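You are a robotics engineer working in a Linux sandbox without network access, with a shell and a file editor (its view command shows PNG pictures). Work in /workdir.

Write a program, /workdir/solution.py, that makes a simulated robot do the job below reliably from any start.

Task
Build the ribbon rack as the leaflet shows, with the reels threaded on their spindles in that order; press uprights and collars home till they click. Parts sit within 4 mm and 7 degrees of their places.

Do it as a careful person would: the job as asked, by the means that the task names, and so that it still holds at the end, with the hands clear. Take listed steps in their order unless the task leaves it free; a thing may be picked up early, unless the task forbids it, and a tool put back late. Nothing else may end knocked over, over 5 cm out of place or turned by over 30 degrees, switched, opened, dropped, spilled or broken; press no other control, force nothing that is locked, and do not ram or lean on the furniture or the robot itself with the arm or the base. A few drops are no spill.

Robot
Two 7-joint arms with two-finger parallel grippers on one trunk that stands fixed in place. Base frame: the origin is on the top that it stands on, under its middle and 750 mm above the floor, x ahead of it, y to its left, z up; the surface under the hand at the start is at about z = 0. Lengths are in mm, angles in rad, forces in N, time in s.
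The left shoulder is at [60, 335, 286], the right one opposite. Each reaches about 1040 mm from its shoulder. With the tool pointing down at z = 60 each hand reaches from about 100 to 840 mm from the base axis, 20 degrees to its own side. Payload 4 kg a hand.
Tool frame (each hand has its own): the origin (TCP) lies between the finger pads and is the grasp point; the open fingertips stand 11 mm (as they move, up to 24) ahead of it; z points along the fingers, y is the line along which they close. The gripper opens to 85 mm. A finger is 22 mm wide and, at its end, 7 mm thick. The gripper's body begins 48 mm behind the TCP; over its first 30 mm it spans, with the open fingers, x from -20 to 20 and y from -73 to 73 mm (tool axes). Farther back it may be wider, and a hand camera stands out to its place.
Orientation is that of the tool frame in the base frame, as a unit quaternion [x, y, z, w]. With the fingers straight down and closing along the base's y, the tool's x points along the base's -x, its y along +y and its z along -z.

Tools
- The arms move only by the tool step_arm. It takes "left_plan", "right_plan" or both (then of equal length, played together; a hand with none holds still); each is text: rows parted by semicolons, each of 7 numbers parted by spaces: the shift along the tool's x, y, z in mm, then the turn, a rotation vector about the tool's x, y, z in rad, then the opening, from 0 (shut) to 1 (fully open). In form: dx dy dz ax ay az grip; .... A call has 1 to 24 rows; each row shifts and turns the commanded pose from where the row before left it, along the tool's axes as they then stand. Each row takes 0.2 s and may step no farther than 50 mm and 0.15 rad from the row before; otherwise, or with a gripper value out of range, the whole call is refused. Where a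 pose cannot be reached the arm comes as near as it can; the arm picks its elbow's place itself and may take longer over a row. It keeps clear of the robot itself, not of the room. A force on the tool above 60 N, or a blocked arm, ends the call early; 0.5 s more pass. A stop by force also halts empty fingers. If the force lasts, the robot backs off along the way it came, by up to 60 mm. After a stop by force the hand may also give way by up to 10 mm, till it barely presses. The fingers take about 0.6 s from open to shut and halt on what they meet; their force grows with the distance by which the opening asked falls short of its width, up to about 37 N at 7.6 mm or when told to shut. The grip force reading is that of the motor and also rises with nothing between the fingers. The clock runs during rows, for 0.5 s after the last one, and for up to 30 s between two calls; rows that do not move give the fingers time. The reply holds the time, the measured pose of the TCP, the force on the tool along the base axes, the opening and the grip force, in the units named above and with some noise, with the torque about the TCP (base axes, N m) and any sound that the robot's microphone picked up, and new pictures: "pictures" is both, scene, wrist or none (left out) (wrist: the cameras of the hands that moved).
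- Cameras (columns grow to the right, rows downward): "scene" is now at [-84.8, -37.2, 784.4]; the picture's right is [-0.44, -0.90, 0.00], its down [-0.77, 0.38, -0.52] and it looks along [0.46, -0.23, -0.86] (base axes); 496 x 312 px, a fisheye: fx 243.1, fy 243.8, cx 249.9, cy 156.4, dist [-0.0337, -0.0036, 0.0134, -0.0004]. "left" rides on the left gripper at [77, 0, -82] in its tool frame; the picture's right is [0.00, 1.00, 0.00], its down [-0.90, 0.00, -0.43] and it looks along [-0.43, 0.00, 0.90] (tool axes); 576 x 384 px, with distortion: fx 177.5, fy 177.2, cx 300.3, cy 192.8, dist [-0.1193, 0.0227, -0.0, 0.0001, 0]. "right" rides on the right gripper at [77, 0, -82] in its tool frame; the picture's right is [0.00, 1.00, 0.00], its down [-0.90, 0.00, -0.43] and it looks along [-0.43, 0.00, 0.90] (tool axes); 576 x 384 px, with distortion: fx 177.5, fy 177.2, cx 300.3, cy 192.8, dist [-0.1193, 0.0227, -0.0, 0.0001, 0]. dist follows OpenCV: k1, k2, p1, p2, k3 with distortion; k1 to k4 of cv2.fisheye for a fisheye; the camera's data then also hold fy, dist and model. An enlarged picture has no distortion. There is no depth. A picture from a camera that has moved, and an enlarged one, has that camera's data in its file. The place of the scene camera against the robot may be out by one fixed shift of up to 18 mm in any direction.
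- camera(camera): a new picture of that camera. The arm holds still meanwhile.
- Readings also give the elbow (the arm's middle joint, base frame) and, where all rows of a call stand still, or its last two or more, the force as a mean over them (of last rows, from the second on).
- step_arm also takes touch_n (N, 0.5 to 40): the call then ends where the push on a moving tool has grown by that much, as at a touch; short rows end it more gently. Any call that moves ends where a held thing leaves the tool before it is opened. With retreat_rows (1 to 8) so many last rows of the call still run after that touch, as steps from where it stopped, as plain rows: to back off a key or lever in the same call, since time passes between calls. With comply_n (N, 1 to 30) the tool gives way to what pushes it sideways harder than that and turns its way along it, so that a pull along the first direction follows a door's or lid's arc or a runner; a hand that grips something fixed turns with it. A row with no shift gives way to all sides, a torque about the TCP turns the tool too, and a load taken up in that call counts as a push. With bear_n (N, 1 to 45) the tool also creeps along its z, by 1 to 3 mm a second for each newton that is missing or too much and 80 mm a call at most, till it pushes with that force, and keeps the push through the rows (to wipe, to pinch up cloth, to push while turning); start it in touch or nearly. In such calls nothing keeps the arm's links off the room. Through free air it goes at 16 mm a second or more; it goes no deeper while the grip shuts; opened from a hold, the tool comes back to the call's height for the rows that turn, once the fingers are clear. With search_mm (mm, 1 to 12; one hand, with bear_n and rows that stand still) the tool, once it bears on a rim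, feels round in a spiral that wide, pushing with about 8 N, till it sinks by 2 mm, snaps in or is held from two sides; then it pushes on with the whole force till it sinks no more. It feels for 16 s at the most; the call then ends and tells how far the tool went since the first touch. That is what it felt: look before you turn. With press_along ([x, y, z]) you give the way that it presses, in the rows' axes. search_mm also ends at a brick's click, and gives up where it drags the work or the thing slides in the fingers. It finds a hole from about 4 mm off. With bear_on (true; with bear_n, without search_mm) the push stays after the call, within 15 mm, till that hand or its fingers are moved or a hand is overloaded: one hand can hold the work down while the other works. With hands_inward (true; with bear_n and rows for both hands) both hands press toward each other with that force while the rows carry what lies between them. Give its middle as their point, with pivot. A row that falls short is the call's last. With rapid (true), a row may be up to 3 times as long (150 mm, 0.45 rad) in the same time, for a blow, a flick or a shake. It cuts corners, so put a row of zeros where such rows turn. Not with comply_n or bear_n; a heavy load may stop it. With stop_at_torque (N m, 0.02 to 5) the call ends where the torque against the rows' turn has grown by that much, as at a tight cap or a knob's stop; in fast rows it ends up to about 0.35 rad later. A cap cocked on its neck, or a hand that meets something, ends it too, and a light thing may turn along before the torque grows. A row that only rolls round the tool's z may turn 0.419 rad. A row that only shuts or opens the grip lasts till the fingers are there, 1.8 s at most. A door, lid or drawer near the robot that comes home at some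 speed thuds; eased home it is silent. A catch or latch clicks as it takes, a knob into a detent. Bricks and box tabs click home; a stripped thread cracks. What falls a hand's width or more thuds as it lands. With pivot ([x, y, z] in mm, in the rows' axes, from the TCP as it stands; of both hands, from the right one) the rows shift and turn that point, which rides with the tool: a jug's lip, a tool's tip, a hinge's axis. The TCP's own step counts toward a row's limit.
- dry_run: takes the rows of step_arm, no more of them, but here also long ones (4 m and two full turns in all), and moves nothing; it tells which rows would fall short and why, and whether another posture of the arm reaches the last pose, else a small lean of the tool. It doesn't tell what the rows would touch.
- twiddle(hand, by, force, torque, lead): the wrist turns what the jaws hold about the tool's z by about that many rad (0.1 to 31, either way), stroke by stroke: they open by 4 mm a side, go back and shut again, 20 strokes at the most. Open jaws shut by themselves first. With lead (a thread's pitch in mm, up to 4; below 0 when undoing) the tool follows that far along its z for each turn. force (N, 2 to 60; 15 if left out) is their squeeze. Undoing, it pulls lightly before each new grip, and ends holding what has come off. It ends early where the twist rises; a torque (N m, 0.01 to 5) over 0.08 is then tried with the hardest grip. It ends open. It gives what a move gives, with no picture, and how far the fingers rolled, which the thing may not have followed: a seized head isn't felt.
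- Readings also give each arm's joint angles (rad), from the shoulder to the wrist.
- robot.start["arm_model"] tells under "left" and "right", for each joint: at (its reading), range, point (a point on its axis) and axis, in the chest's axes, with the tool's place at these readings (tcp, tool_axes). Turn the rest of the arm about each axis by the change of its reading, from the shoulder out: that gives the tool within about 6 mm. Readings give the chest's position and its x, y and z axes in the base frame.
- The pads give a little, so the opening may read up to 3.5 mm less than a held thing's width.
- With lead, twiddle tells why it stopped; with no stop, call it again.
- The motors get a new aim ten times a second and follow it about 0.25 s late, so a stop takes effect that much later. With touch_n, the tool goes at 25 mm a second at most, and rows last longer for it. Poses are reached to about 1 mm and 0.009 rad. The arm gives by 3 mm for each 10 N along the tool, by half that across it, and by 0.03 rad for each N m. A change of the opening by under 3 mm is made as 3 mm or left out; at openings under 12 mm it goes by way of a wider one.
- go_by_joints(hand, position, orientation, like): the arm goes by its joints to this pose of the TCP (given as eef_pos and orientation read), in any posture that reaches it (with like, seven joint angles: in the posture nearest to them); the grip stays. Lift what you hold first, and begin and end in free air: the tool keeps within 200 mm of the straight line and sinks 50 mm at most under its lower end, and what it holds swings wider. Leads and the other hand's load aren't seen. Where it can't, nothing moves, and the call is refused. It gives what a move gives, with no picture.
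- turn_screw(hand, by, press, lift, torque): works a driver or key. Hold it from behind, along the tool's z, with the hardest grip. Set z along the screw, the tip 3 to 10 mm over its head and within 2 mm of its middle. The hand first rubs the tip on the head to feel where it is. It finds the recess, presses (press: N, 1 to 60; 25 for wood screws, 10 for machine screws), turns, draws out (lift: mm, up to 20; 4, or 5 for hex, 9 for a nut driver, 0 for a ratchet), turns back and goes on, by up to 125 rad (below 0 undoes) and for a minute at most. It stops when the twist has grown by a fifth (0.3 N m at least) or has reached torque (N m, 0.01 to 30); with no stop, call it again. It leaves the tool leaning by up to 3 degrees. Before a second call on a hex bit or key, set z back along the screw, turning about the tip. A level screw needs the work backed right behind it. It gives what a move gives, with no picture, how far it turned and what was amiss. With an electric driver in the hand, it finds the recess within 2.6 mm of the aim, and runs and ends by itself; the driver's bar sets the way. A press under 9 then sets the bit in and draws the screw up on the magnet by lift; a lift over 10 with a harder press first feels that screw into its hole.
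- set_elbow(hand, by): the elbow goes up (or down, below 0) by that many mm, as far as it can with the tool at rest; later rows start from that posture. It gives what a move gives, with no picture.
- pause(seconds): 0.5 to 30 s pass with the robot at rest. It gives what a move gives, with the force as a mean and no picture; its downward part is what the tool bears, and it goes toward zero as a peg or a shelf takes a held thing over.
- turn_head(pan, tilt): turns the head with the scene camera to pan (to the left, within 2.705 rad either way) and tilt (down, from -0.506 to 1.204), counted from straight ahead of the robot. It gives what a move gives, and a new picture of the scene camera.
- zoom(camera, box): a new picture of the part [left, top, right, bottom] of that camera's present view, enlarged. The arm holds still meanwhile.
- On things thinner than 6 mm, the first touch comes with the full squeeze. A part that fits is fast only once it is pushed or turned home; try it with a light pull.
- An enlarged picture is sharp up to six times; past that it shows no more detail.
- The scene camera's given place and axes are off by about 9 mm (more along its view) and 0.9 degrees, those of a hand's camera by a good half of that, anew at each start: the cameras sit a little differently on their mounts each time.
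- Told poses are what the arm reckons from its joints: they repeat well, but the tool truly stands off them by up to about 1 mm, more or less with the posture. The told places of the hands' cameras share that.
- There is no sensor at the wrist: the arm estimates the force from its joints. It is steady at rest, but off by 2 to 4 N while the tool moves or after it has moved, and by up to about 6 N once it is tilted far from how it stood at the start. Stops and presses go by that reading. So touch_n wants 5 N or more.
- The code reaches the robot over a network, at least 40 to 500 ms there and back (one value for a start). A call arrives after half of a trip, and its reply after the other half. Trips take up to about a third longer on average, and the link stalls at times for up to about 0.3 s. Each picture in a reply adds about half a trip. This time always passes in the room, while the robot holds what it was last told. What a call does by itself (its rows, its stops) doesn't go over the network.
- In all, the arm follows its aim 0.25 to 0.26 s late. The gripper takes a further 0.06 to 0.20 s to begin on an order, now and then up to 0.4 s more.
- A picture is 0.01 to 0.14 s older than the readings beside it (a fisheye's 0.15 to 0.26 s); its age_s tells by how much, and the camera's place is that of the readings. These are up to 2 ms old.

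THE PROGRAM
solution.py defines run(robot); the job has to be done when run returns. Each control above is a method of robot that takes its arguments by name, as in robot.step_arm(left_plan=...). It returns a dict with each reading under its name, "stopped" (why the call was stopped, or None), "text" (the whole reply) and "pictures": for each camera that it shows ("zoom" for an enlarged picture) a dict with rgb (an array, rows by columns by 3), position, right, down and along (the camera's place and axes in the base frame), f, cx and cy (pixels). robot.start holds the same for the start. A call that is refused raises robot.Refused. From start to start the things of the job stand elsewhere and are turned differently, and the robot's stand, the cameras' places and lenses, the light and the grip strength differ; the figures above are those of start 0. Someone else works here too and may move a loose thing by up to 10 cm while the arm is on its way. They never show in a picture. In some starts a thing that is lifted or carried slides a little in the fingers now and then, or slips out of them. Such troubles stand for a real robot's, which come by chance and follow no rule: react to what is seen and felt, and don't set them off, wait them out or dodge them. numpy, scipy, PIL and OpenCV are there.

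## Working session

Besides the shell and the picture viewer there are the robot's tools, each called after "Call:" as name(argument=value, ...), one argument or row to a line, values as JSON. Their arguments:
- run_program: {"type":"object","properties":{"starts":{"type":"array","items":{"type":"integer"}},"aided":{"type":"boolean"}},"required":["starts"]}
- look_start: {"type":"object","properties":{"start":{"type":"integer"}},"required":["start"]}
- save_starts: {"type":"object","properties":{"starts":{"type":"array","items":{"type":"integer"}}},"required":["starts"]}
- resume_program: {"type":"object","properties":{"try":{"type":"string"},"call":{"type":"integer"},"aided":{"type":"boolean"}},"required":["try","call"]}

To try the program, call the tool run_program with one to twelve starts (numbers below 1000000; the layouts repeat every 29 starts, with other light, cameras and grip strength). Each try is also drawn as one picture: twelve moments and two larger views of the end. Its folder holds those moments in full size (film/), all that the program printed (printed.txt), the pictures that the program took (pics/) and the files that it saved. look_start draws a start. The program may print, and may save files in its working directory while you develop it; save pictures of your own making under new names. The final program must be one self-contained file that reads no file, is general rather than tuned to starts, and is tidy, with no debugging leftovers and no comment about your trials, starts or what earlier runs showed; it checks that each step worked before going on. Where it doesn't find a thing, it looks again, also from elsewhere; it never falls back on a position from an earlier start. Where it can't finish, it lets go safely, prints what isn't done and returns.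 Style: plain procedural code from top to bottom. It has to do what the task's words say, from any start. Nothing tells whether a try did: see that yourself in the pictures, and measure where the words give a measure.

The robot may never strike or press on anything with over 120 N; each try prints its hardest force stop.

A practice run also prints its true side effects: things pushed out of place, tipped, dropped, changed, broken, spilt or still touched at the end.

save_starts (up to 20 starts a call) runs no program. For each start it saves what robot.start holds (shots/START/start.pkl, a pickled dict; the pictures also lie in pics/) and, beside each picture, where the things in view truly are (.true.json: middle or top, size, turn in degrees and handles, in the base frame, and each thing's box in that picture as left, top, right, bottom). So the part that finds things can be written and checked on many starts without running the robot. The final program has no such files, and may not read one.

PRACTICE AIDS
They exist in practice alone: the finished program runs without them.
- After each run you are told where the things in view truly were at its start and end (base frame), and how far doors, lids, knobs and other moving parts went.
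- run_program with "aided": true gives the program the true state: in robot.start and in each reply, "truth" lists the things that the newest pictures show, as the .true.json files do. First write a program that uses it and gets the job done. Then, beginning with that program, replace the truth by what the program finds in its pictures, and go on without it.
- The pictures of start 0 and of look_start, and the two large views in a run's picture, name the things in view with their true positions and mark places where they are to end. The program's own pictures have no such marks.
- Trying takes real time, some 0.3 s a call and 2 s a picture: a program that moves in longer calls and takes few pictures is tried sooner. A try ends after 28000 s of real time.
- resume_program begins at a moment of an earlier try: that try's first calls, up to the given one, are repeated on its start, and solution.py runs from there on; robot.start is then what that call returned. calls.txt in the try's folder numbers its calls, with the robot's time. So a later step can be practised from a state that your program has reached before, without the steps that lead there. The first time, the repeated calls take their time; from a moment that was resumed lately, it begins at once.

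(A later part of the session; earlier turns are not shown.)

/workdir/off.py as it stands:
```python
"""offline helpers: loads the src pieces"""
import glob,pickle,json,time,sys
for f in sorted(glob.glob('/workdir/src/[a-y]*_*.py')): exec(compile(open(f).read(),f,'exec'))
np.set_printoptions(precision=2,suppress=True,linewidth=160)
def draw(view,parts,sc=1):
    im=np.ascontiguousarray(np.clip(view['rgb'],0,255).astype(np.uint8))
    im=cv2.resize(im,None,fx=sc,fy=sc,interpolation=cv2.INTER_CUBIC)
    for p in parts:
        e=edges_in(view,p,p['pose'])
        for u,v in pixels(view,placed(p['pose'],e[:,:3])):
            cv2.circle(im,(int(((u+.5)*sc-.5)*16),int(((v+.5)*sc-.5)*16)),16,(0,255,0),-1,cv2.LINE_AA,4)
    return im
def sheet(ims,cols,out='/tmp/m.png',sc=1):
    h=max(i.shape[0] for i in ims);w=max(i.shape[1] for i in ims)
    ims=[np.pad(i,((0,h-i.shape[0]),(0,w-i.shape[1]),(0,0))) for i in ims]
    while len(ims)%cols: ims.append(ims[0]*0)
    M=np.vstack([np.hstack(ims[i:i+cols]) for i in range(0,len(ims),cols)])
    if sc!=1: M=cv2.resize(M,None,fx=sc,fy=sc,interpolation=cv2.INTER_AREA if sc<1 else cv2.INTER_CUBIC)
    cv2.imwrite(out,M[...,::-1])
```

```bash
cd /workdir; cat src/f_steps.py src/g_main.py src/z_dev.py; cat mk.py dev.py ed.py lg.sh
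```

```text
# ---------------------------------------------------------------- taking and putting

def place_on(on, seat, way, entered, aside=0, click=False):
    """A seat in another part, the way to it, and from how far above the seat on a part counts as being in."""
    return {'on': on, 'seat': seat, 'way': way, 'entered': entered, 'aside': aside, 'click': click, 'clicks': STATE['clicks']}


def approach(part, place, hands):
    """Brings an open hand close to the part, and measures where that lies. Returns the hand and its grip."""
    for _ in range(3):
        hand, grip = choose_grip(part, place, hands)
        planned = part['pose'] @ grip
        park(other_hand(hand))
        set_opening(hand, grip_width(part) + SPARE_OPENING)
        if not travel(hand, backed(planned, 70)):
            raise Trouble(f"there is no way to the {part['name']}")
        if not check_part(part, [snap_part(hand, part)]):
            raise Trouble(f"the {part['name']} is not where it was")
        distance, angle = gap(planned, part['pose'] @ grip)
        if distance < 4 and angle < 4:
            break
    return hand, grip


def pick_up(part, place, hands):
    """Takes the part so that it can go to its place. Returns the hand."""
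    hand, grip = approach(part, place, hands)
    tool = part['pose'] @ grip
    go_straight(hand, backed(tool, 35))
    left = feel_to(hand, tool)
    if left > 5:
        go_straight(hand, backed(tool, 70))
        raise Trouble(f"something is in the way of the {part['name']}")
    if left > 1:
        tool = backed(tool, left + 0.5)
        go_straight(hand, tool)
    set_opening(hand, 0)
    if not grips(hand, part):
        set_opening(hand, grip_width(part) + SPARE_OPENING)
        go_straight(hand, backed(tool, 70))
        raise Trouble(f"the fingers missed the {part['name']}")
    HANDS[hand]['held'] = part
    seats = [] if part['on'] is None else [(part['on'], inverse(part['on']['pose']) @ part['pose'])]
    part.update(hand=hand, in_hand=inverse(tool) @ part['pose'], on=None, taken_from=(part['pose'], part['on']),
                seats=seats + [(place['on'], place['seat'])])
    go_straight(hand, shifted(tool, LIFT * Z), 6)
    return hand


def let_go(hand, on):
    part = HANDS[hand]['held']
    set_opening(hand, grip_width(part) + RELEASE_OPENING)
    HANDS[hand]['held'] = None
    del part['hand']
    part['on'] = on


def line_up(hand, place):
    """Carries the held part to the entry of its place and measures both. Returns the tool's pose with the part home."""
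    part, width = HANDS[hand]['held'], grip_width(HANDS[hand]['held'])
    for _ in range(3):
        ways = ways_to_put(hand, part, part['in_hand'], place)
        for _, tool in sorted(ways, key=lambda way: way[0] + gap(HANDS[hand]['aim'], way[1])[1] / 90):
            if can_carry(hand, reading(hand, 'joint angles'), HANDS[hand]['aim'], tool, place, width, load_of(hand)):
                break
        else:
            raise Trouble(f"there is no way to carry the {part['name']}")
        seat = inverse(place['on']['pose']) @ tool @ part['in_hand']
        travel(hand, lookout_for(tool, place))
        if not check_held(hand):
            raise Trouble(f"the {part['name']} lies badly in the fingers")
        if not check_part(place['on'], [snap_part(hand, place['on'])]):
            raise Trouble(f"the {place['on']['name']} is not where it was")
        measured = place['on']['pose'] @ seat @ inverse(part['in_hand'])
        if gap(measured, tool)[0] < 6 and gap(measured, tool)[1] < 4:
            break
    return measured


def lower_into(hand, tool, place):
    """Lowers the held part into its place, and feels for the hole if it meets the rim. Returns whether it is in."""
    state, path = HANDS[hand], way_in(tool, place)

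    def short():
        return reading(hand, 'eef_pos')[2] - tool[2, 3]

    go_exactly(hand, path[0])
    play(hand, path[1:], touch_n=6)
    if short() > place['entered']:
        play(hand, [frame for frame in path if frame[2, 3] < state['aim'][2, 3]], touch_n=11)
    if short() > place['entered']:
        play(hand, [state['aim']] * 3, bear_n=9, search_mm=4, press_along=(-state['aim'][2, :3]).tolist())
        state['aim'] = shifted(tool_pose(hand), -max(0, reading(hand, 'wrist_force')[2]) / 2 * Z)
        feel_to(hand, shifted(state['aim'], -short() * Z))
    if short() > place['entered']:
        play(hand, [frame for frame in path[::-1] if frame[2, 3] > tool[2, 3] + short() + 2] or path[:1])
        return False
    return True


def press(hand, most):
    """Pushes down harder and harder, till it clicks or up to this force."""
    start, clicks = tool_pose(hand), STATE['clicks']
    aim = HANDS[hand]['aim']
    for _ in range(14):
        aim = shifted(aim, -np.clip((most + 2 - reading(hand, 'wrist_force')[2]) / 2, 1, 4) * Z)
        if play(hand, between(HANDS[hand]['aim'], aim, 2.5) + [aim]) or STATE['clicks'] > clicks:
            break
        if reading(hand, 'wrist_force')[2] > most or reading(hand, 'eef_pos')[2] < start[2, 3] - 10:
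            break
    go_straight(hand, shifted(HANDS[hand]['aim'], (reading(hand, 'eef_pos')[2] - HANDS[hand]['aim'][2, 3]) * Z), 6)


def press_from_above(hand, part):
    """Presses a part home with the fingertips on top of it."""
    if part['kind'] == 'upright':
        opening, spot = 0, pose((0, LOWER_NOTCH[0] - 1, 58))
    else:
        opening, spot = 12, pose((0, 0, 5))
    tool = pointed(pose(placed(part['pose'] @ spot, (0, 0, fingertip(opening))), HANDS[hand]['aim'][:3, :3]), -Z)
    rise(hand, 30)
    set_opening(hand, opening)
    if travel(hand, shifted(tool, 25 * Z)):
        if feel_to(hand, shifted(tool, -3 * Z)) < 14:
            press(hand, 52)
        go_straight(hand, shifted(tool, 30 * Z))


def carry(part, place, hands):
    """Takes the part to its place and lets go of it there. Returns the hand."""
    hand = pick_up(part, place, hands)
    if not any(lower_into(hand, line_up(hand, place), place) for _ in range(3)):
        raise Trouble(f"the {part['name']} does not go in")
    if part['kind'] == 'upright' and STATE['clicks'] == place['clicks']:
        press(hand, 22)
    let_go(hand, place['on'])
    part['pose'] = place['on']['pose'] @ place['seat']
    play(hand, way_out(HANDS[hand]['aim'], place))
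    if not place['click'] and not (check_part(part, [snap_part(hand, part)]) and sits_in(part, place)):
        part['on'] = None
        raise Trouble(f"the {part['name']} does not sit right")
    return hand


def put(part, place, hands):
    """Gets the part into its place, and makes sure by the click or by a look that it sits there."""
    if part['on'] is not place['on'] or not (place['click'] or sits_in(part, place)):
        hands = [carry(part, place, hands)] * 2
    for hand in hands:
        if place['click'] and STATE['clicks'] == place['clicks']:
            park(other_hand(hand))
            press_from_above(hand, part)
    if place['click'] and STATE['clicks'] == place['clicks']:
        raise Trouble(f"the {part['name']} did not click")


def sits_in(part, place):
    seat = place['on']['pose'] @ place['seat']
    return gap(part['pose'], seat)[0] < 4 and angle_between(part['pose'][:3, 2], seat[:3, 2]) < 6


def put_back(hand):
    """Sets the held part down where it was taken from, or else right below, and draws the hand away."""
    part = HANDS[hand]['held']
    frame, on = part['taken_from']
    tool = frame @ inverse(part['in_hand'])
    if travel(hand, shifted(tool, LIFT * Z)):
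        lower_into(hand, tool, place_on(PARTS['tray'], frame, [(0, 0, LIFT)], LIFT if on is None else 6))
    feel_to(hand, shifted(HANDS[hand]['aim'], -placed(part['pose'], part['shape']['skin'])[:, 2].min() * Z))
    let_go(hand, on if gap(part['pose'], frame)[0] < 6 else None)
    play(hand, between(HANDS[hand]['aim'], backed(HANDS[hand]['aim'], 70)))


def free_hands():
    """Sets down what the hands hold, and takes them up out of the work."""
    for hand, state in HANDS.items():
        for _ in range(2):
            try:
                if state['held'] is not None:
                    put_back(hand)
                rise(hand, 200 - state['aim'][2, 3])
                break
            except Trouble as trouble:
                print(f'While clearing the hands: {trouble}.')


def attempt(names, place, hands):
    """Puts one of these like parts in the place, and takes stock anew whenever that goes wrong. Returns the part."""
    for count in range(6):
        known = [PARTS[name] for name in names if name in PARTS]
        try:
            if not known:
                raise Trouble(f'the {names[0]} is not to be seen')
            part = next((part for part in known if part['on'] is place['on'] and gap(part['pose'], place['on']['pose'] @ place['seat'])[0] < 20),
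                        known[count % len(known)])
            put(part, place, hands)
            return part
        except Trouble as trouble:
            print(f'Looking again: {trouble}.')
            free_hands()
            take_stock()
    raise Trouble(f'the {names[0]} could not be put in its place')
# ---------------------------------------------------------------- the job

def begin(robot):
    start = robot.start
    STATE.update(robot=robot, reply=start, chest=np.array(start['chest position']), clicks=0, rounds=0,
                 arms={hand: {key: np.array(value) for key, value in model.items()} for hand, model in start['arm_model'].items()})
    STATE['shoulders'] = {hand: STATE['chest'] + model['point'][1] for hand, model in STATE['arms'].items()}
    for hand in ('left', 'right'):
        lens = start['pictures'][hand]
        HANDS[hand] = {'aim': tool_pose(hand), 'axes': tool_pose(hand)[:3, :3], 'grip': 1.0, 'held': None, 'lens': lens,
                       'correction': np.eye(4), 'mount': inverse(tool_pose(hand)) @ camera_of(lens)}


def get_bearings():
    """Finds the large things, and learns from the base how the cameras sit on the hands."""
    for hand in HANDS:
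        rise(hand, HIGH - HANDS[hand]['aim'][2, 3])
        park(hand)
    views = find_bench()
    tray = PARTS['tray']
    for i in (0, 1):
        add_part(f'upright {i + 1}', 'upright', tray['pose'] @ pose((*HOLDER_SLOTS[i], HOLDER_TOP)), tray)
        add_part(f'spindle {i + 1}', 'spindle', tray['pose'] @ stand_seats()[i], tray)
    for name in (*UPPER_REELS, *LOWER_REELS, 'bar', 'collar 1', 'collar 2'):
        lose(new_part(name, name.split()[0], pose()))
    for hand in ('left', 'right'):
        park(other_hand(hand))
        calibrate(hand)
    for name in ('tray', 'mat', 'leaflet'):
        if name in PARTS:
            move_part(PARTS[name], refit(PARTS[name], views, 16)[0])


def join(name, members):
    """From now on these parts count as one, which lies as the first of them does."""
    for member in members:
        del PARTS[member['name']]
    return add_part(name, name, members[0]['pose'], members[0]['on'])


def remaining(kind):
    return [name for name, part in (*PARTS.items(), *LOST.items()) if part['kind'] == kind]


def set_uprights():
    base = PARTS['base']
    uprights = [attempt([f'upright {number}'], place_on(base, seat, [(0, 0, 22)], 9, click=True), ('right', 'left'))
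                for number, seat in zip((1, 2), upright_seats()[::-1])]
    join('rack', [base, *uprights])


def stand_spindle():
    """Stands a spindle in the stand's inner hole, with room round it, and returns it."""
    tray = PARTS['tray']
    inner, outer = (place_on(tray, seat, [(0, 0, 26)], 6) for seat in stand_seats())

    def distance(name):
        """From the inner hole; a spindle that stands in the outer one can wait there."""
        if name not in PARTS or sits_in(PARTS[name], outer):
            return 1e3
        return distance_to(PARTS[name], [placed(tray['pose'] @ inner['seat'], (0, 0, 30))], 500)

    spindle = attempt(sorted(remaining('spindle'), key=distance)[:1], inner, ('right', 'left'))
    for name in remaining('spindle'):
        if name != spindle['name'] and distance(name) < 75:
            attempt([name], outer, ('right', 'left'))
    return spindle


def make_roll(name):
    """Threads the reels on a spindle and locks them with a collar."""
    spindle = stand_spindle()
    members = [spindle]
    for colour in ROLLS[name]:
        depth = SPINDLE_TIP - reel_seat(colour)[2, 3] + reel_width(colour) / 2
        place = place_on(spindle, reel_seat(colour), [(0, 0, depth + 9)], depth - 8, aside=55)
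        members.append(attempt([colour], place, ('left', 'right')))
    place = place_on(spindle, pose((0, 0, SHOULDER + 5)), [(0, 0, 34)], 15, aside=40, click=True)
    join(name, [*members, attempt(remaining('collar'), place, ('right', 'left'))])


def lay_in_rack(name):
    notch, middle, way = {'upper roll': (UPPER_NOTCH, 74.6, [(0, 0, 40)]),
                          'lower roll': (LOWER_NOTCH, 74.6, [(0, -14, 55), (0, 0, 6)]),
                          'bar': (BAR_NOTCH, 0, [(0, -10, 40), (0, 0, 6)])}[name]
    attempt([name], place_on(PARTS['rack'], notch_seat(notch, middle), way, 4), ('right', 'left'))


def run(robot):
    begin(robot)
    to_do = ['uprights', *ROLLS, 'bar']
    try:
        get_bearings()
        take_stock()
        while to_do:
            if to_do[0] == 'uprights':
                set_uprights()
            else:
                if to_do[0] in ROLLS:
                    make_roll(to_do[0])
                lay_in_rack(to_do[0])
            del to_do[0]
        print('The rack is built.')
    except (Trouble, robot.Refused) as trouble:
        print(f"Stopped, because {trouble}. Not done: {', '.join(to_do)}.")
    free_hands()
    for hand in HANDS:
        park(hand)


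# ================================================================ development only
import pickle, time, traceback, os
np.set_printoptions(precision=1, suppress=True, linewidth=200)
LOG = []; SHEET = []; CASES = []; CALLS = [0]
def log(*a): LOG.append(f"[{CALLS[0]} t{STATE['reply']['t']}] " + ' '.join(str(x) for x in a))
class Counting:
    def __init__(s, r): s.r = r; s.start = r.start; s.Refused = r.Refused
    def __getattr__(s, n):
        def f(**k):
            CALLS[0] += 1; r = getattr(s.r, n)(**k)
            if 'left_eef_pos' in r:
                h = k.get('hand') or ('left' if 'left_plan' in k else 'right')
                snd = [l for l in r['text'].split('\n') if not l.startswith(('t:', 'left', 'right', 'chest', 'head'))]
                opts = {a: b for a, b in k.items() if 'plan' not in a and a != 'hand'} if n == 'step_arm' else ''
                LOG.append(f"  {CALLS[0]} {n} {h} {k.get(h+'_plan','').count(';')+1}r {opts or ''} t{r['t']} p{r[h+'_eef_pos']} e{np.array(r[h+'_eef_pos'])-HANDS[h]['aim'][:3,3]} F{r[h+'_wrist_force']} w{r[h+'_gripper_width']} q{np.array(r[h+'_joint angles'])} {' '.join(snd)[:200]}")
            return r
        return f
def draw(view, part, frame, text):
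    im = np.ascontiguousarray(np.clip(view['rgb'], 0, 255).astype(np.uint8))
    for u, v in pixels(view, placed(frame, edges_in(view, part, frame)[:, :3])): cv2.circle(im, (int(u * 16), int(v * 16)), 14, (0, 255, 0), -1, cv2.LINE_AA, 4)
    cv2.putText(im, text, (3, 15), 0, 0.5, (0, 255, 255), 1)
    return im
def state_now():
    return {'PARTS': {n: {k: (v['name'] if k == 'on' and v else v) for k, v in p.items() if k not in ('shape', 'taken_from', 'seats')} for n, p in PARTS.items()},
            'HANDS': {h: {k: (v['name'] if k == 'held' and v else v) for k, v in s.items() if k != 'lens'} for h, s in HANDS.items()},
            'arms': STATE['arms'], 'shoulders': STATE['shoulders'], 'chest': STATE['chest'], 'calls': CALLS[0],
            'reply': {k: v for k, v in STATE['reply'].items() if k not in ('pictures', 'truth', 'arm_model')}}
PICS = []
def keep_case(tag, name=None, views=()):
    ids = []
    for v in views:
        if 'id' not in v:
            v['id'] = len(PICS); PICS.append(dict(v, rgb=cv2.imencode('.png', np.clip(v['rgb'] + .5, 0, 255).astype(np.uint8))[1]))
        ids.append(v['id'])
    CASES.append(dict(state_now(), tag=tag, name=name, views=ids)); return len(CASES) - 1
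def note(n, tag, part, before, frame, share, views):
    m = move_between(before, frame)
    text = f"{len(SHEET)} k{n} c{CALLS[0]} {tag} {part['name']} {share:.2f} d{m[:3]} r{np.degrees(m[3:])}"
    log('fit', text, 'at', frame[:3, 3])
    view = max(views, key=lambda v: len(edges_in(v, part, frame)))
    SHEET.append(cv2.imencode('.jpg', draw(view, part, frame, text)[..., ::-1], [1, 88])[1])
_refit, _check_held, _best_fit, _look_round, _find_bench, _choose_grip, _fit_camera = refit, check_held, best_fit, look_round, find_bench, choose_grip, fit_camera
LAST = {}
def best_fit(part, views, *a, **k):
    LAST['fit'] = r = _best_fit(part, views, *a, **k); LAST['views'] = views; return r
def refit(part, views, *a):
    n = keep_case('refit', part['name'], views); r = _refit(part, views, *a); note(n, 'rest', part, part['pose'], *r, views); return r
def check_held(hand):
    part = HANDS[hand]['held']; before = part['pose']; state = state_now(); r = _check_held(hand)
    n = keep_case('held', part['name'], LAST['views']); CASES[n].update(state); note(n, 'held', part, before, *LAST['fit'], LAST['views']); return r
def look_round(*a):
    r = _look_round(*a); log('look_round case', keep_case('round', None, r), len(r)); return r
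def find_bench():
    r = _find_bench(); log('bench case', keep_case('bench', None, r), {n: (p['pose'][:2, 3], round(yaw_of(p['pose']))) for n, p in PARTS.items()}); return r
def fit_camera(hand, part, views):
    n = keep_case('camera', hand, views); r = _fit_camera(hand, part, views); m = move_between(np.eye(4), HANDS[hand]['correction']); log('camera', n, hand, r, m[:3], np.degrees(m[3:]) * 10); return r
def choose_grip(part, place, hands):
    n = keep_case('grip', part['name']); CASES[n]['place'] = dict(place, on=place['on']['name']); t = time.process_time()
    h, g = _choose_grip(part, place, hands); log('grip case', n, part['name'], h, 'pitch', round(angle_between(g[:3, 2], -Z)), 'z', round(g[2, 3]), 'cpu', round(time.process_time() - t, 1)); return h, g
_look_closely, _look_down, _take_stock = look_closely, look_down, take_stock
def look_down(*a):
    r = _look_down(*a); LAST['down'] = LAST.get('down', []) + r; return r
def look_closely(part, ray):
    LAST['down'] = []; before = part['pose']; state = state_now(); r = _look_closely(part, ray)
    n = keep_case('close', part['name'], LAST['down']); CASES[n].update(state, ray=ray, before=before, kind=part['kind'])
    for v in LAST['down']: note(n, 'close', part, before, part['pose'], fit(part, [v], freedom(2, 0.5), 2.0)[1], [v]); log('colour', colour_of(v, part) * (1, 100, 100))
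    log('close', part['name'], r, len(LAST['down'])); return r
def take_stock():
    _take_stock(); log('stock', keep_case('stock'), 'LOST', list(LOST), {n: (placed(p['pose'], middle_of(p['shape'])).round().tolist(), round(angle_between(p['pose'][:3, 2], Z))) for n, p in PARTS.items() if is_small(p)})
_init = Trouble.__init__
def _logged(s, *a): log('TROUBLE', *a); _init(s, *a)
Trouble.__init__ = _logged
_run = globals().get('run')
def run(robot):
    robot = Counting(robot); t0 = time.time()
    try: dev(robot)
    except Exception:
        print(traceback.format_exc()[-600:]); print('\n'.join(l[:200] for l in LOG[-2:]))
    finally:
        print('cpu', round(time.process_time()))
        open('log.txt', 'w').write('\n'.join(LOG)); pickle.dump(SHEET, open('sheet.pkl', 'wb')); pickle.dump((CASES, PICS), open('cases.pkl', 'wb'))
import sys,glob
# mk.py devfile | final
fs=sorted(glob.glob('src/[a-z]*_*.py'))
if sys.argv[1]=='final': s='\n\n'.join(open(f).read() for f in fs[:-1])
else: s='\n\n'.join(open(f).read() for f in fs)+'\n'+open(sys.argv[1]).read()
open('solution.py','w').write(s); compile(s,'s','exec'); print(len(s.splitlines()),'lines',[f[4:] for f in fs])
def dev(robot):
    _run(robot)
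def sub(f,a,b,n=1):
    f='/workdir/src/'+f if '/' not in f else f
    s=open(f).read(); assert s.count(a)==n,(f,a,s.count(a)); open(f,'w').write(s.replace(a,b))
#!/bin/bash
# lg.sh run from to
cut -c1-330 runs/$1/log.txt | sed -e 's/ q\[[^]]*\]//' -e 's/the force on the tool changed by as much as was asked.*/TOUCH/' -e "s/, 'press_along.*}/}/" -e 's/step_arm //' -e 's/stopped in row/st/' -e 's/(\(left\|right\) hand)//' | awk -v a=$2 -v b=$3 '{n=$1; gsub(/\[/,"",n); if(n+0>=a && n+0<=b) print}'
```

```bash
cd /workdir; ls runs runs/018_start3; cat offc.py t11.py sh2.py; ls shots/3 shots/3/pics
```

```text
runs:
002_start1
003_start0
004_start0
005_start0
006_start0
007_start0
008_start0
009_start0
010_start0
011_start0
012_start0
013_start0
014_start0
015_start0
016_start10
016_start11
016_start13
016_start6
017_start12
017_start14
017_start16
017_start18
017_start19
017_start3
017_start4
018_start11
018_start12
018_start18
018_start3
018_start4
018_start6

runs/018_start3:
calls.txt
cases.pkl
film
film.png
log.txt
pics
printed.txt
sheet.pkl
solution.py
exec(open('/workdir/off.py').read())
def load(run):
    global CASES,PICS
    CASES,PICS=pickle.load(open(glob.glob(f'/workdir/runs/{run}*')[0]+'/cases.pkl','rb'))
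    return CASES
def restore(c):
    PARTS.clear();HANDS.clear()
    STATE.update(arms=c['arms'],shoulders=c['shoulders'],chest=c['chest'],reply=c['reply'],clicks=0)
    for n,p in c['PARTS'].items(): PARTS[n]=dict(p,shape=shape_of(p['kind']))
    for p in PARTS.values(): p['on']=PARTS.get(p['on'])
    for h,s in c['HANDS'].items(): HANDS[h]=dict(s,held=PARTS.get(s['held']))
    return [dict(PICS[i],rgb=cv2.imdecode(PICS[i]['rgb'],1).astype(np.float32)) for i in c['views']]
def cases(tag): return [c for c in CASES if c['tag']==tag]
exec(open('/workdir/offc.py').read())
for run,name in (('018_start3','orange'),('018_start11','orange'),('018_start11','red')):
    load(run);c=[c for c in cases('grip') if c['name']==name][0];restore(c)
    part=PARTS[name];place=dict(c['place'],on=PARTS[c['place']['on']]);g=grips_of(part)[0][1]
    print(run,name,inverse(place['on']['pose'])@PARTS['red']['pose'][:,3],angle_between(PARTS['red']['pose'][:3,2],place['on']['pose'][:3,2]))
    for spin in spins_of(part,15):
        tool=place['on']['pose']@place['seat']@spin@g
        a=awkwardness('left',tool),awkwardness('left',shifted(tool,place['way'][0][2]*Z))
        if max(a)<1e9:
            P=dict(PARTS);r={}
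            for n,p in P.items():
                if n==name: continue
                PARTS.clear();PARTS[n]=p;v=min(clearance([tool]+way_out(tool,place)[::2],59,None,[],7),clearance(way_in(tool,place,12),54,None,[],7))
                if v<7:r[n]=round(v,1)
            PARTS.clear();PARTS.update(P);print('  ',round(np.degrees(np.arctan2(-tool[1,2],-tool[0,2]))),np.round(a,1),r)
import sys,pickle,cv2,numpy as np,glob
# sh2.py cols scale run:idx,idx ...
cols=int(sys.argv[1]);sc=float(sys.argv[2]);ims=[]
for a in sys.argv[3:]:
    r,idx=a.split(':');S=pickle.load(open(glob.glob(f'runs/{r}')[0]+'/sheet.pkl','rb'))
    ims+=[cv2.resize(cv2.imdecode(S[int(i)],1),(int(576*sc),int(384*sc)),interpolation=cv2.INTER_AREA if sc<1 else cv2.INTER_CUBIC) for i in idx.split(',')]
while len(ims)%cols: ims.append(ims[0]*0)
cv2.imwrite('/tmp/m.png',np.vstack([np.hstack(ims[i:i+cols]) for i in range(0,len(ims),cols)]))
shots/3:
pics
start.pkl

shots/3/pics:
000_left.json
000_left.png
000_left.true.json
000_right.json
000_right.png
000_right.true.json
000_scene.json
000_scene.png
000_scene.true.json
```

View /workdir/start0/pics/000_scene.png

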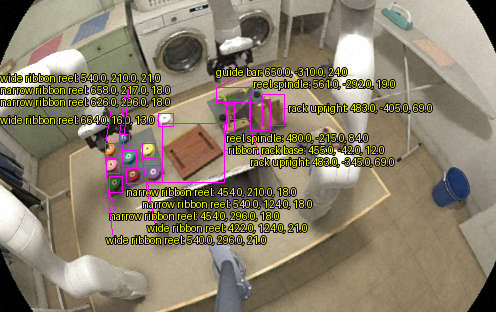

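```bash
cd /workdir; python3 t11.py 2>&1 | head -80; for s in 3 4 6 11 12 18; do echo == $s; cut -c1-200 runs/018_start$s/printed.txt | head -20; done
```

```text
018_start3 orange [-1.17 -0.49 31.28  1.  ] 0.2159476320669281
   95 [1.3 1.3] {'spindle 1': np.float64(6.6), 'spindle 2': np.float64(-0.9), 'red': np.float64(1.1)}
   110 [1.3 1.3] {'spindle 1': np.float64(6.5), 'spindle 2': np.float64(-3.3), 'red': np.float64(1.6)}
   125 [1.3 1.3] {'spindle 1': np.float64(6.6), 'spindle 2': np.float64(-4.1), 'red': np.float64(1.7)}
   140 [1.3 1.3] {'spindle 1': np.float64(6.6), 'spindle 2': np.float64(-3.6), 'red': np.float64(1.3)}
   155 [1.3 1.3] {'spindle 1': np.float64(6.5), 'spindle 2': np.float64(-3.4), 'red': np.float64(1.3)}
   170 [1.3 1.9] {'spindle 1': np.float64(6.6), 'spindle 2': np.float64(-4.2), 'red': np.float64(1.3)}
   -175 [3.3 7.2] {'spindle 1': np.float64(6.6), 'spindle 2': np.float64(-2.6), 'red': np.float64(1.3)}
   65 [2.5 5.8] {'spindle 1': np.float64(6.5), 'spindle 2': np.float64(-4.2), 'red': np.float64(1.1)}
   80 [1.3 1.6] {'spindle 1': np.float64(6.6), 'spindle 2': np.float64(-3.7), 'red': np.float64(1.1)}
018_start11 orange [-1.87  0.93 31.66  1.  ] 0.09888583915379968
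   134 [1.4 1.4] {'spindle 2': np.float64(-1.7), 'red': np.float64(0.9), 'spindle 1': np.float64(6.6)}
   149 [1.4 1.4] {'spindle 2': np.float64(-3.3), 'red': np.float64(0.9), 'spindle 1': np.float64(6.5)}
   164 [1.4 1.4] {'spindle 2': np.float64(-4.8), 'red': np.float64(0.9), 'spindle 1': np.float64(6.6)}
   179 [1.4 1.4] {'spindle 2': np.float64(-3.4), 'red': np.float64(0.9), 'spindle 1': np.float64(6.6)}
   -166 [1.7 4.1] {'spindle 2': np.float64(-4.1), 'red': np.float64(0.9), 'spindle 1': np.float64(6.5)}
   60 [3.9 8.2] {'spindle 2': np.float64(-4.5), 'red': np.float64(0.8), 'spindle 1': np.float64(6.5)}
   75 [1.4 2. ] {'spindle 2': np.float64(-3.4), 'red': np.float64(0.8), 'spindle 1': np.float64(6.6)}
   90 [1.4 1.4] {'spindle 2': np.float64(-3.1), 'red': np.float64(1.1), 'spindle 1': np.float64(6.6)}
   105 [1.4 1.4] {'spindle 2': np.float64(-4.1), 'red': np.float64(2.0), 'spindle 1': np.float64(6.5)}
   120 [1.4 1.4] {'spindle 2': np.float64(-3.6), 'red': np.float64(1.7), 'spindle 1': np.float64(6.6)}
018_start11 red [485.02  26.63  20.98   1.  ] 3.212669764366163
   134 [1.4 1.4] {'spindle 2': np.float64(-2.0), 'spindle 1': np.float64(6.4)}
   149 [1.4 1.4] {'spindle 2': np.float64(-4.3), 'spindle 1': np.float64(6.4)}
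   163 [1.4 1.4] {'spindle 2': np.float64(-3.6), 'spindle 1': np.float64(6.4)}
   178 [1.4 1.4] {'spindle 2': np.float64(-2.6), 'spindle 1': np.float64(6.4)}
   -168 [1.4 3.2] {'spindle 2': np.float64(-3.9), 'spindle 1': np.float64(6.4)}
   -153 [ 6.  11.7] {'spindle 2': np.float64(-3.9), 'spindle 1': np.float64(6.4)}
   62 [3.  6.8] {'spindle 2': np.float64(-4.3), 'spindle 1': np.float64(6.4)}
   77 [1.4 1.7] {'spindle 2': np.float64(-3.4), 'spindle 1': np.float64(6.4)}
   91 [1.4 1.4] {'spindle 2': np.float64(-3.7), 'spindle 1': np.float64(6.4)}
   106 [1.4 1.4] {'spindle 2': np.float64(-4.0), 'spindle 1': np.float64(6.4)}
   120 [1.4 1.4] {'spindle 2': np.float64(-3.1), 'spindle 1': np.float64(6.4)}
== 3
Looking again: there is no way to get the orange to its place.
Looking again: there is no way to get the orange to its place.
Looking again: there is no way to get the orange to its place.
Looking again: there is no way to get the orange to its place.
Looking again: there is no way to get the orange to its place.
Looking again: there is no way to get the orange to its place.
Stopped, because the orange could not be put in its place. Not done: upper roll, lower roll, bar.
cpu 39
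== 4
Looking again: there is no way to get the orange to its place.
Looking again: there is no way to get the orange to its place.
Looking again: there is no way to get the orange to its place.
Looking again: there is no way to get the orange to its place.
Looking again: there is no way to get the orange to its place.
Looking again: there is no way to get the orange to its place.
Stopped, because the orange could not be put in its place. Not done: upper roll, lower roll, bar.
cpu 50
== 6
Looking again: there is no way to get the spindle 1 to its place.
Looking again: there is no way to get the red to its place.
Looking again: there is no way to get the red to its place.
Looking again: there is no way to get the red to its place.
Looking again: there is no way to get the red to its place.
Looking again: there is no way to get the yellow to its place.
Looking again: there is no way to get the blue to its place.
Looking again: there is no way to get the blue to its place.
Looking again: there is no way to get the collar 1 to its place.
Looking again: the upper roll lies badly in the fingers.
Looking again: the upper roll is not where it was.
Looking again: the upper roll is not where it was.
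Looking again: the upper roll is not where it was.
Looking again: the upper roll is not where it was.
Looking again: the upper roll is not where it was.
Stopped, because the upper roll could not be put in its place. Not done: upper roll, lower roll, bar.
cpu 112
== 11
Looking again: the right hand was stopped: out of reach.
Looking again: there is no way to get the orange to its place.
Looking again: there is no way to get the orange to its place.
Looking again: there is no way to get the orange to its place.
Looking again: there is no way to get the orange to its place.
Looking again: there is no way to get the orange to its place.
Looking again: there is no way to get the orange to its place.
Stopped, because the orange could not be put in its place. Not done: upper roll, lower roll, bar.
cpu 66
== 12
Looking again: the upright 1 slipped out.
Looking again: there is no way to get the upright 1 to its place.
Looking again: there is no way to get the upright 1 to its place.
Looking again: there is no way to get the upright 1 to its place.
Looking again: there is no way to get the upright 1 to its place.
Looking again: there is no way to get the upright 1 to its place.
Stopped, because the upright 1 could not be put in its place. Not done: uprights, upper roll, lower roll, bar.
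cpu 62
== 18
Looking again: the yellow does not sit right.
Looking again: the yellow is not to be seen.
Looking again: the yellow is not to be seen.
Looking again: the yellow is not to be seen.
Looking again: the yellow is not to be seen.
Looking again: the yellow is not to be seen.
Stopped, because the yellow could not be put in its place. Not done: upper roll, lower roll, bar.
cpu 59
```

View /workdir/runs/018_start3/film.png

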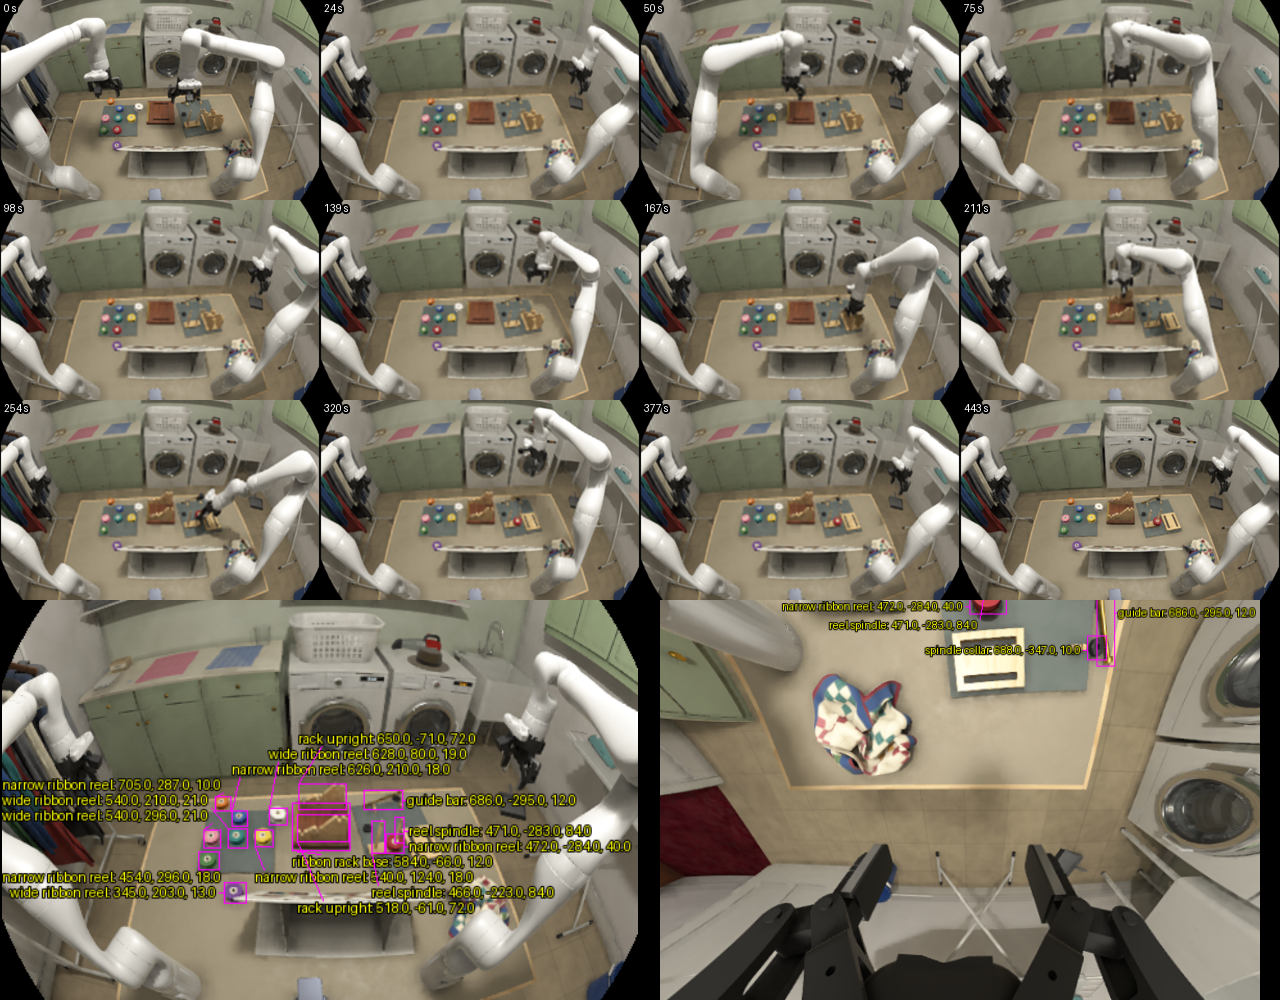

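```bash
cd /workdir; n=$(grep -m1 TROUBLE runs/018_start12/log.txt | sed 's/\[\([0-9]*\).*/\1/'); ./lg.sh 018_start12 $((n-9)) $((n+1)); echo; n=$(grep -m1 'TROUBLE' runs/016_start11/log.txt | sed 's/\[\([0-9]*\).*/\1/'); grep TROUBLE runs/016_start11/log.txt; ./lg.sh 016_start11 $((n-9)) $((n+1)); echo; n=$(grep -m1 TROUBLE runs/018_start18/log.txt | sed 's/\[\([0-9]*\).*/\1/'); ./lg.sh 018_start18 $((n-18)) $((n+1))
```

```text
[75 t146.6] fit 15 k16 c75 close collar 2 0.96 d[-0.7  4.1  2.1] r[0.3 3.5 1. ] at [ 569.8 -214.4   13.1]
[75 t146.6] colour [348.9   4.8  35.4]
[75 t146.6] fit 16 k16 c75 close collar 2 0.96 d[-0.7  4.1  2.1] r[0.3 3.5 1. ] at [ 569.8 -214.4   13.1]
[75 t146.6] colour [355.6   5.   32.7]
[75 t146.6] close collar 2 True 2
[75 t146.6] stock 17 LOST [] {'upright 1': ([483.0, -345.0, 70.0], 0), 'upright 2': ([483.0, -405.0, 69.0], 0), 'spindle 2': ([480.0, -216.0, 84.0], 0), 'red': ([453.0, 209.0, 18.0], 0), 'pink': ([539.0, 295.0, 21.0], 0), 'orange': ([625.0, 295.0, 19.0], 1), 'yellow': ([539.0, 123.0, 20.0], 4), 'purple': ([452.0, 124.0, 24.0], 8
[75 t146.6] grip case 18 upright 1 right pitch 0 z 66 cpu 0.6
  76 right 3r  t149.3 p[593.0, -138.4, 200.6] e[0.2 0.1 0.6] F[2.2, -3.0, 1.4] w23.5 
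  77 right 13r  t152.6 p[526.7, -246.0, 178.4] e[ 0.4 -0.1  0.5] F[4.1, 0.7, 0.7] w23.5 
  78 right 12r  t155.5 p[464.6, -345.3, 158.4] e[-0.4 -0.2  0.9] F[5.7, -2.6, 0.5] w23.5 
[79 t155.5] fit 17 k19 c79 rest upright 1 0.89 d[ 0.4 -0.   0.4] r[ 0.  -0.   0.2] at [ 483.4 -345.1   21.9]
  80 right 2r  t156.8 p[464.7, -345.1, 123.7] e[-0.7  0.1  0.8] F[4.9, -1.7, -0.4] w23.5 
  81 right 12r {'touch_n': 6.0} t159.8 p[465.5, -345.4, 88.9] e[ 0.1 -0.2  1. ] F[4.2, -1.7, -1.5] w23.5 
  82 right 3r  t161.4 p[465.3, -345.3, 88.7] e[-0.1 -0.1  0.8] F[4.2, -1.5, -1.3] w12.0 
  83 right 6r  t163.2 p[465.3, -345.3, 119.0] e[-0.1 -0.1  1.1] F[4.1, -1.5, -1.5] w12.0 
  84 right 14r  t165.8 p[457.8, -252.9, 244.4] e[  8.6 -93.    1.5] F[5.1, -2.8, -0.1] w0.0 heard: thud st 11 : the held thing left the tool; the commanded pose is now the measured one
[84 t165.8] TROUBLE the upright 1 slipped out
  85 right 3r  t167.6 p[457.3, -253.1, 244.2] e[-0.5 -0.2 -0.2] F[4.3, -2.9, -1.0] w85.1 

[68 t127.4] TROUBLE the upright 2 slipped out
  59 right 2r  t109.5 p[316.3, -26.8, 114.0] e[-0.4 -0.4  0.9] F[-0.1, -0.7, -0.4] w17.1 
[59 t109.5] grip case 10 upright 2 right pitch 0 z 66 cpu 0.1
  60 right 3r  t110.9 p[316.4, -26.7, 113.8] e[-0.3 -0.3  0.7] F[-0.1, -0.9, -0.4] w24.1 
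  61 right 23r  t116.2 p[614.6, -312.5, 158.6] e[ 0.3 -0.4  1.1] F[0.2, -0.4, 0.6] w24.1 
  62 right 1r  t117.0 p[614.0, -312.8, 157.5] e[-0.3 -0.7  0. ] F[-0.4, -0.3, 0.1] w24.1 
[63 t117.0] fit 6 k11 c63 rest upright 2 0.92 d[1.  1.  0.5] r[ 0.  -0.  -0.2] at [ 627.8 -298.3   21.9]
  64 right 2r  t118.2 p[614.8, -311.0, 122.9] e[-0.4  0.1 -0. ] F[-0.4, -0.2, 1.2] w24.1 
  65 right 12r {'touch_n': 6.0} t121.2 p[615.1, -311.2, 88.3] e[-0.  -0.1  0.4] F[0.6, -0.5, 1.7] w24.1 
  66 right 3r  t122.6 p[615.2, -311.4, 88.3] e[ 0.1 -0.3  0.4] F[0.8, -0.4, 1.7] w12.0 
  67 right 6r  t124.3 p[614.9, -310.9, 118.4] e[-0.2  0.2  0.5] F[0.3, -0.8, -0.1] w12.0 
  68 right 14r  t127.4 p[530.7, -221.7, 267.0] e[ 21.6 -22.5  -0.9] F[0.0, -1.2, -0.4] w0.0 heard: thud st 13 : the held thing left the tool; the commanded pose is now the measured one
[68 t127.4] TROUBLE the upright 2 slipped out
  69 right 3r  t129.5 p[530.4, -221.7, 266.6] e[-0.3  0.  -0.4] F[-0.3, -0.8, -0.3] w85.1 

  196 left 10r  t411.4 p[472.8, -271.6, 189.8] e[ 2.1  0.4 -1.6] F[1.4, -0.3, -0.8] w59.3 
[197 t411.4] fit 38 k43 c197 rest orange 0.95 d[1.5 0.2 0.4] r[-0.4 -0.3 -0. ] at [ 480.8 -274.2   60.2]
[197 t411.4] grip case 44 yellow left pitch 27 z 14 cpu 0.6
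  198 left 3r  t414.1 p[472.8, -271.6, 190.0] e[ 2.1  0.4 -1.4] F[1.3, -0.2, -0.6] w66.5 
  199 left 24r  t419.7 p[498.5, 139.2, 92.3] e[ 1.3  0.  -1.9] F[-1.6, 1.2, 0.1] w66.5 
  200 left 1r  t420.7 p[497.3, 139.2, 93.2] e[ 0.1  0.  -1. ] F[-1.5, 1.4, 0.1] w66.5 
[201 t420.7] fit 39 k45 c201 rest yellow 1.00 d[ 0.9 -2.2 -1.9] r[2.4 1.9 2. ] at [538.3 123.4  17.6]
  202 left 2r  t422.4 p[515.8, 128.2, 62.1] e[ 0.1 -0.6 -0.9] F[-0.4, 0.0, 1.6] w66.5 
  203 left 12r {'touch_n': 6.0} t425.6 p[531.1, 125.5, 31.6] e[-0.1  0.4 -0.2] F[0.5, -0.3, -0.6] w66.5 
  204 left 3r  t427.2 p[530.8, 124.6, 32.1] e[-0.4 -0.5  0.3] F[0.0, 0.3, 0.1] w52.3 
  205 left 6r  t429.2 p[531.1, 125.2, 61.9] e[-0.1  0.1  0.1] F[1.7, 0.5, -2.5] w52.3 
  206 left 22r  t434.7 p[418.7, -258.4, 191.1] e[ 0.7 -0.7  0.1] F[0.2, 0.9, -0.2] w52.3 
[207 t434.7] fit 40 k46 c207 held yellow 0.97 d[1.  0.7 0. ] r[-0.5 -2.   0. ] at [ 426.9 -259.6  177. ]
[208 t434.7] fit 41 k47 c208 rest spindle 2 0.89 d[ 0. -0.  0.] r[ 0.3  0.4 -0. ] at [ 479.7 -274.8    8.8]
  209 left 3r  t437.4 p[473.3, -273.0, 191.2] e[ 1.2  0.4 -0.1] F[-1.4, 0.9, -0.4] w52.3 
  210 left 1r  t438.4 p[472.1, -273.9, 191.2] e[ 0.  -0.5 -0.1] F[-1.2, 1.7, 0.2] w52.3 
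  211 left 17r {'touch_n': 6} t442.1 p[472.3, -274.3, 157.1] e[ 0.2 -0.8 15.8] F[0.2, 0.9, 0.4] w52.3 st 15 : TOUCH
  212 left 3r  t443.7 p[472.3, -274.3, 157.1] e[ 0.2 -0.8  0. ] F[0.2, 0.8, -0.2] w59.5 
  213 left 9r  t446.3 p[472.5, -273.6, 253.7] e[ 0.4 -0.3 -0.4] F[-0.1, 0.7, -2.0] w59.5 
[214 t446.3] fit 42 k48 c214 rest yellow 0.23 d[ 0.1 -2.   4.1] r[-0.6  1.6 -0. ] at [ 479.7 -276.6   84. ]
[214 t446.3] TROUBLE the yellow does not sit right
  215 left 3r  t448.5 p[472.5, -273.8, 253.5] e[ 0.4 -0.5 -0.6] F[-0.3, 0.4, -1.7] w85.2 
```

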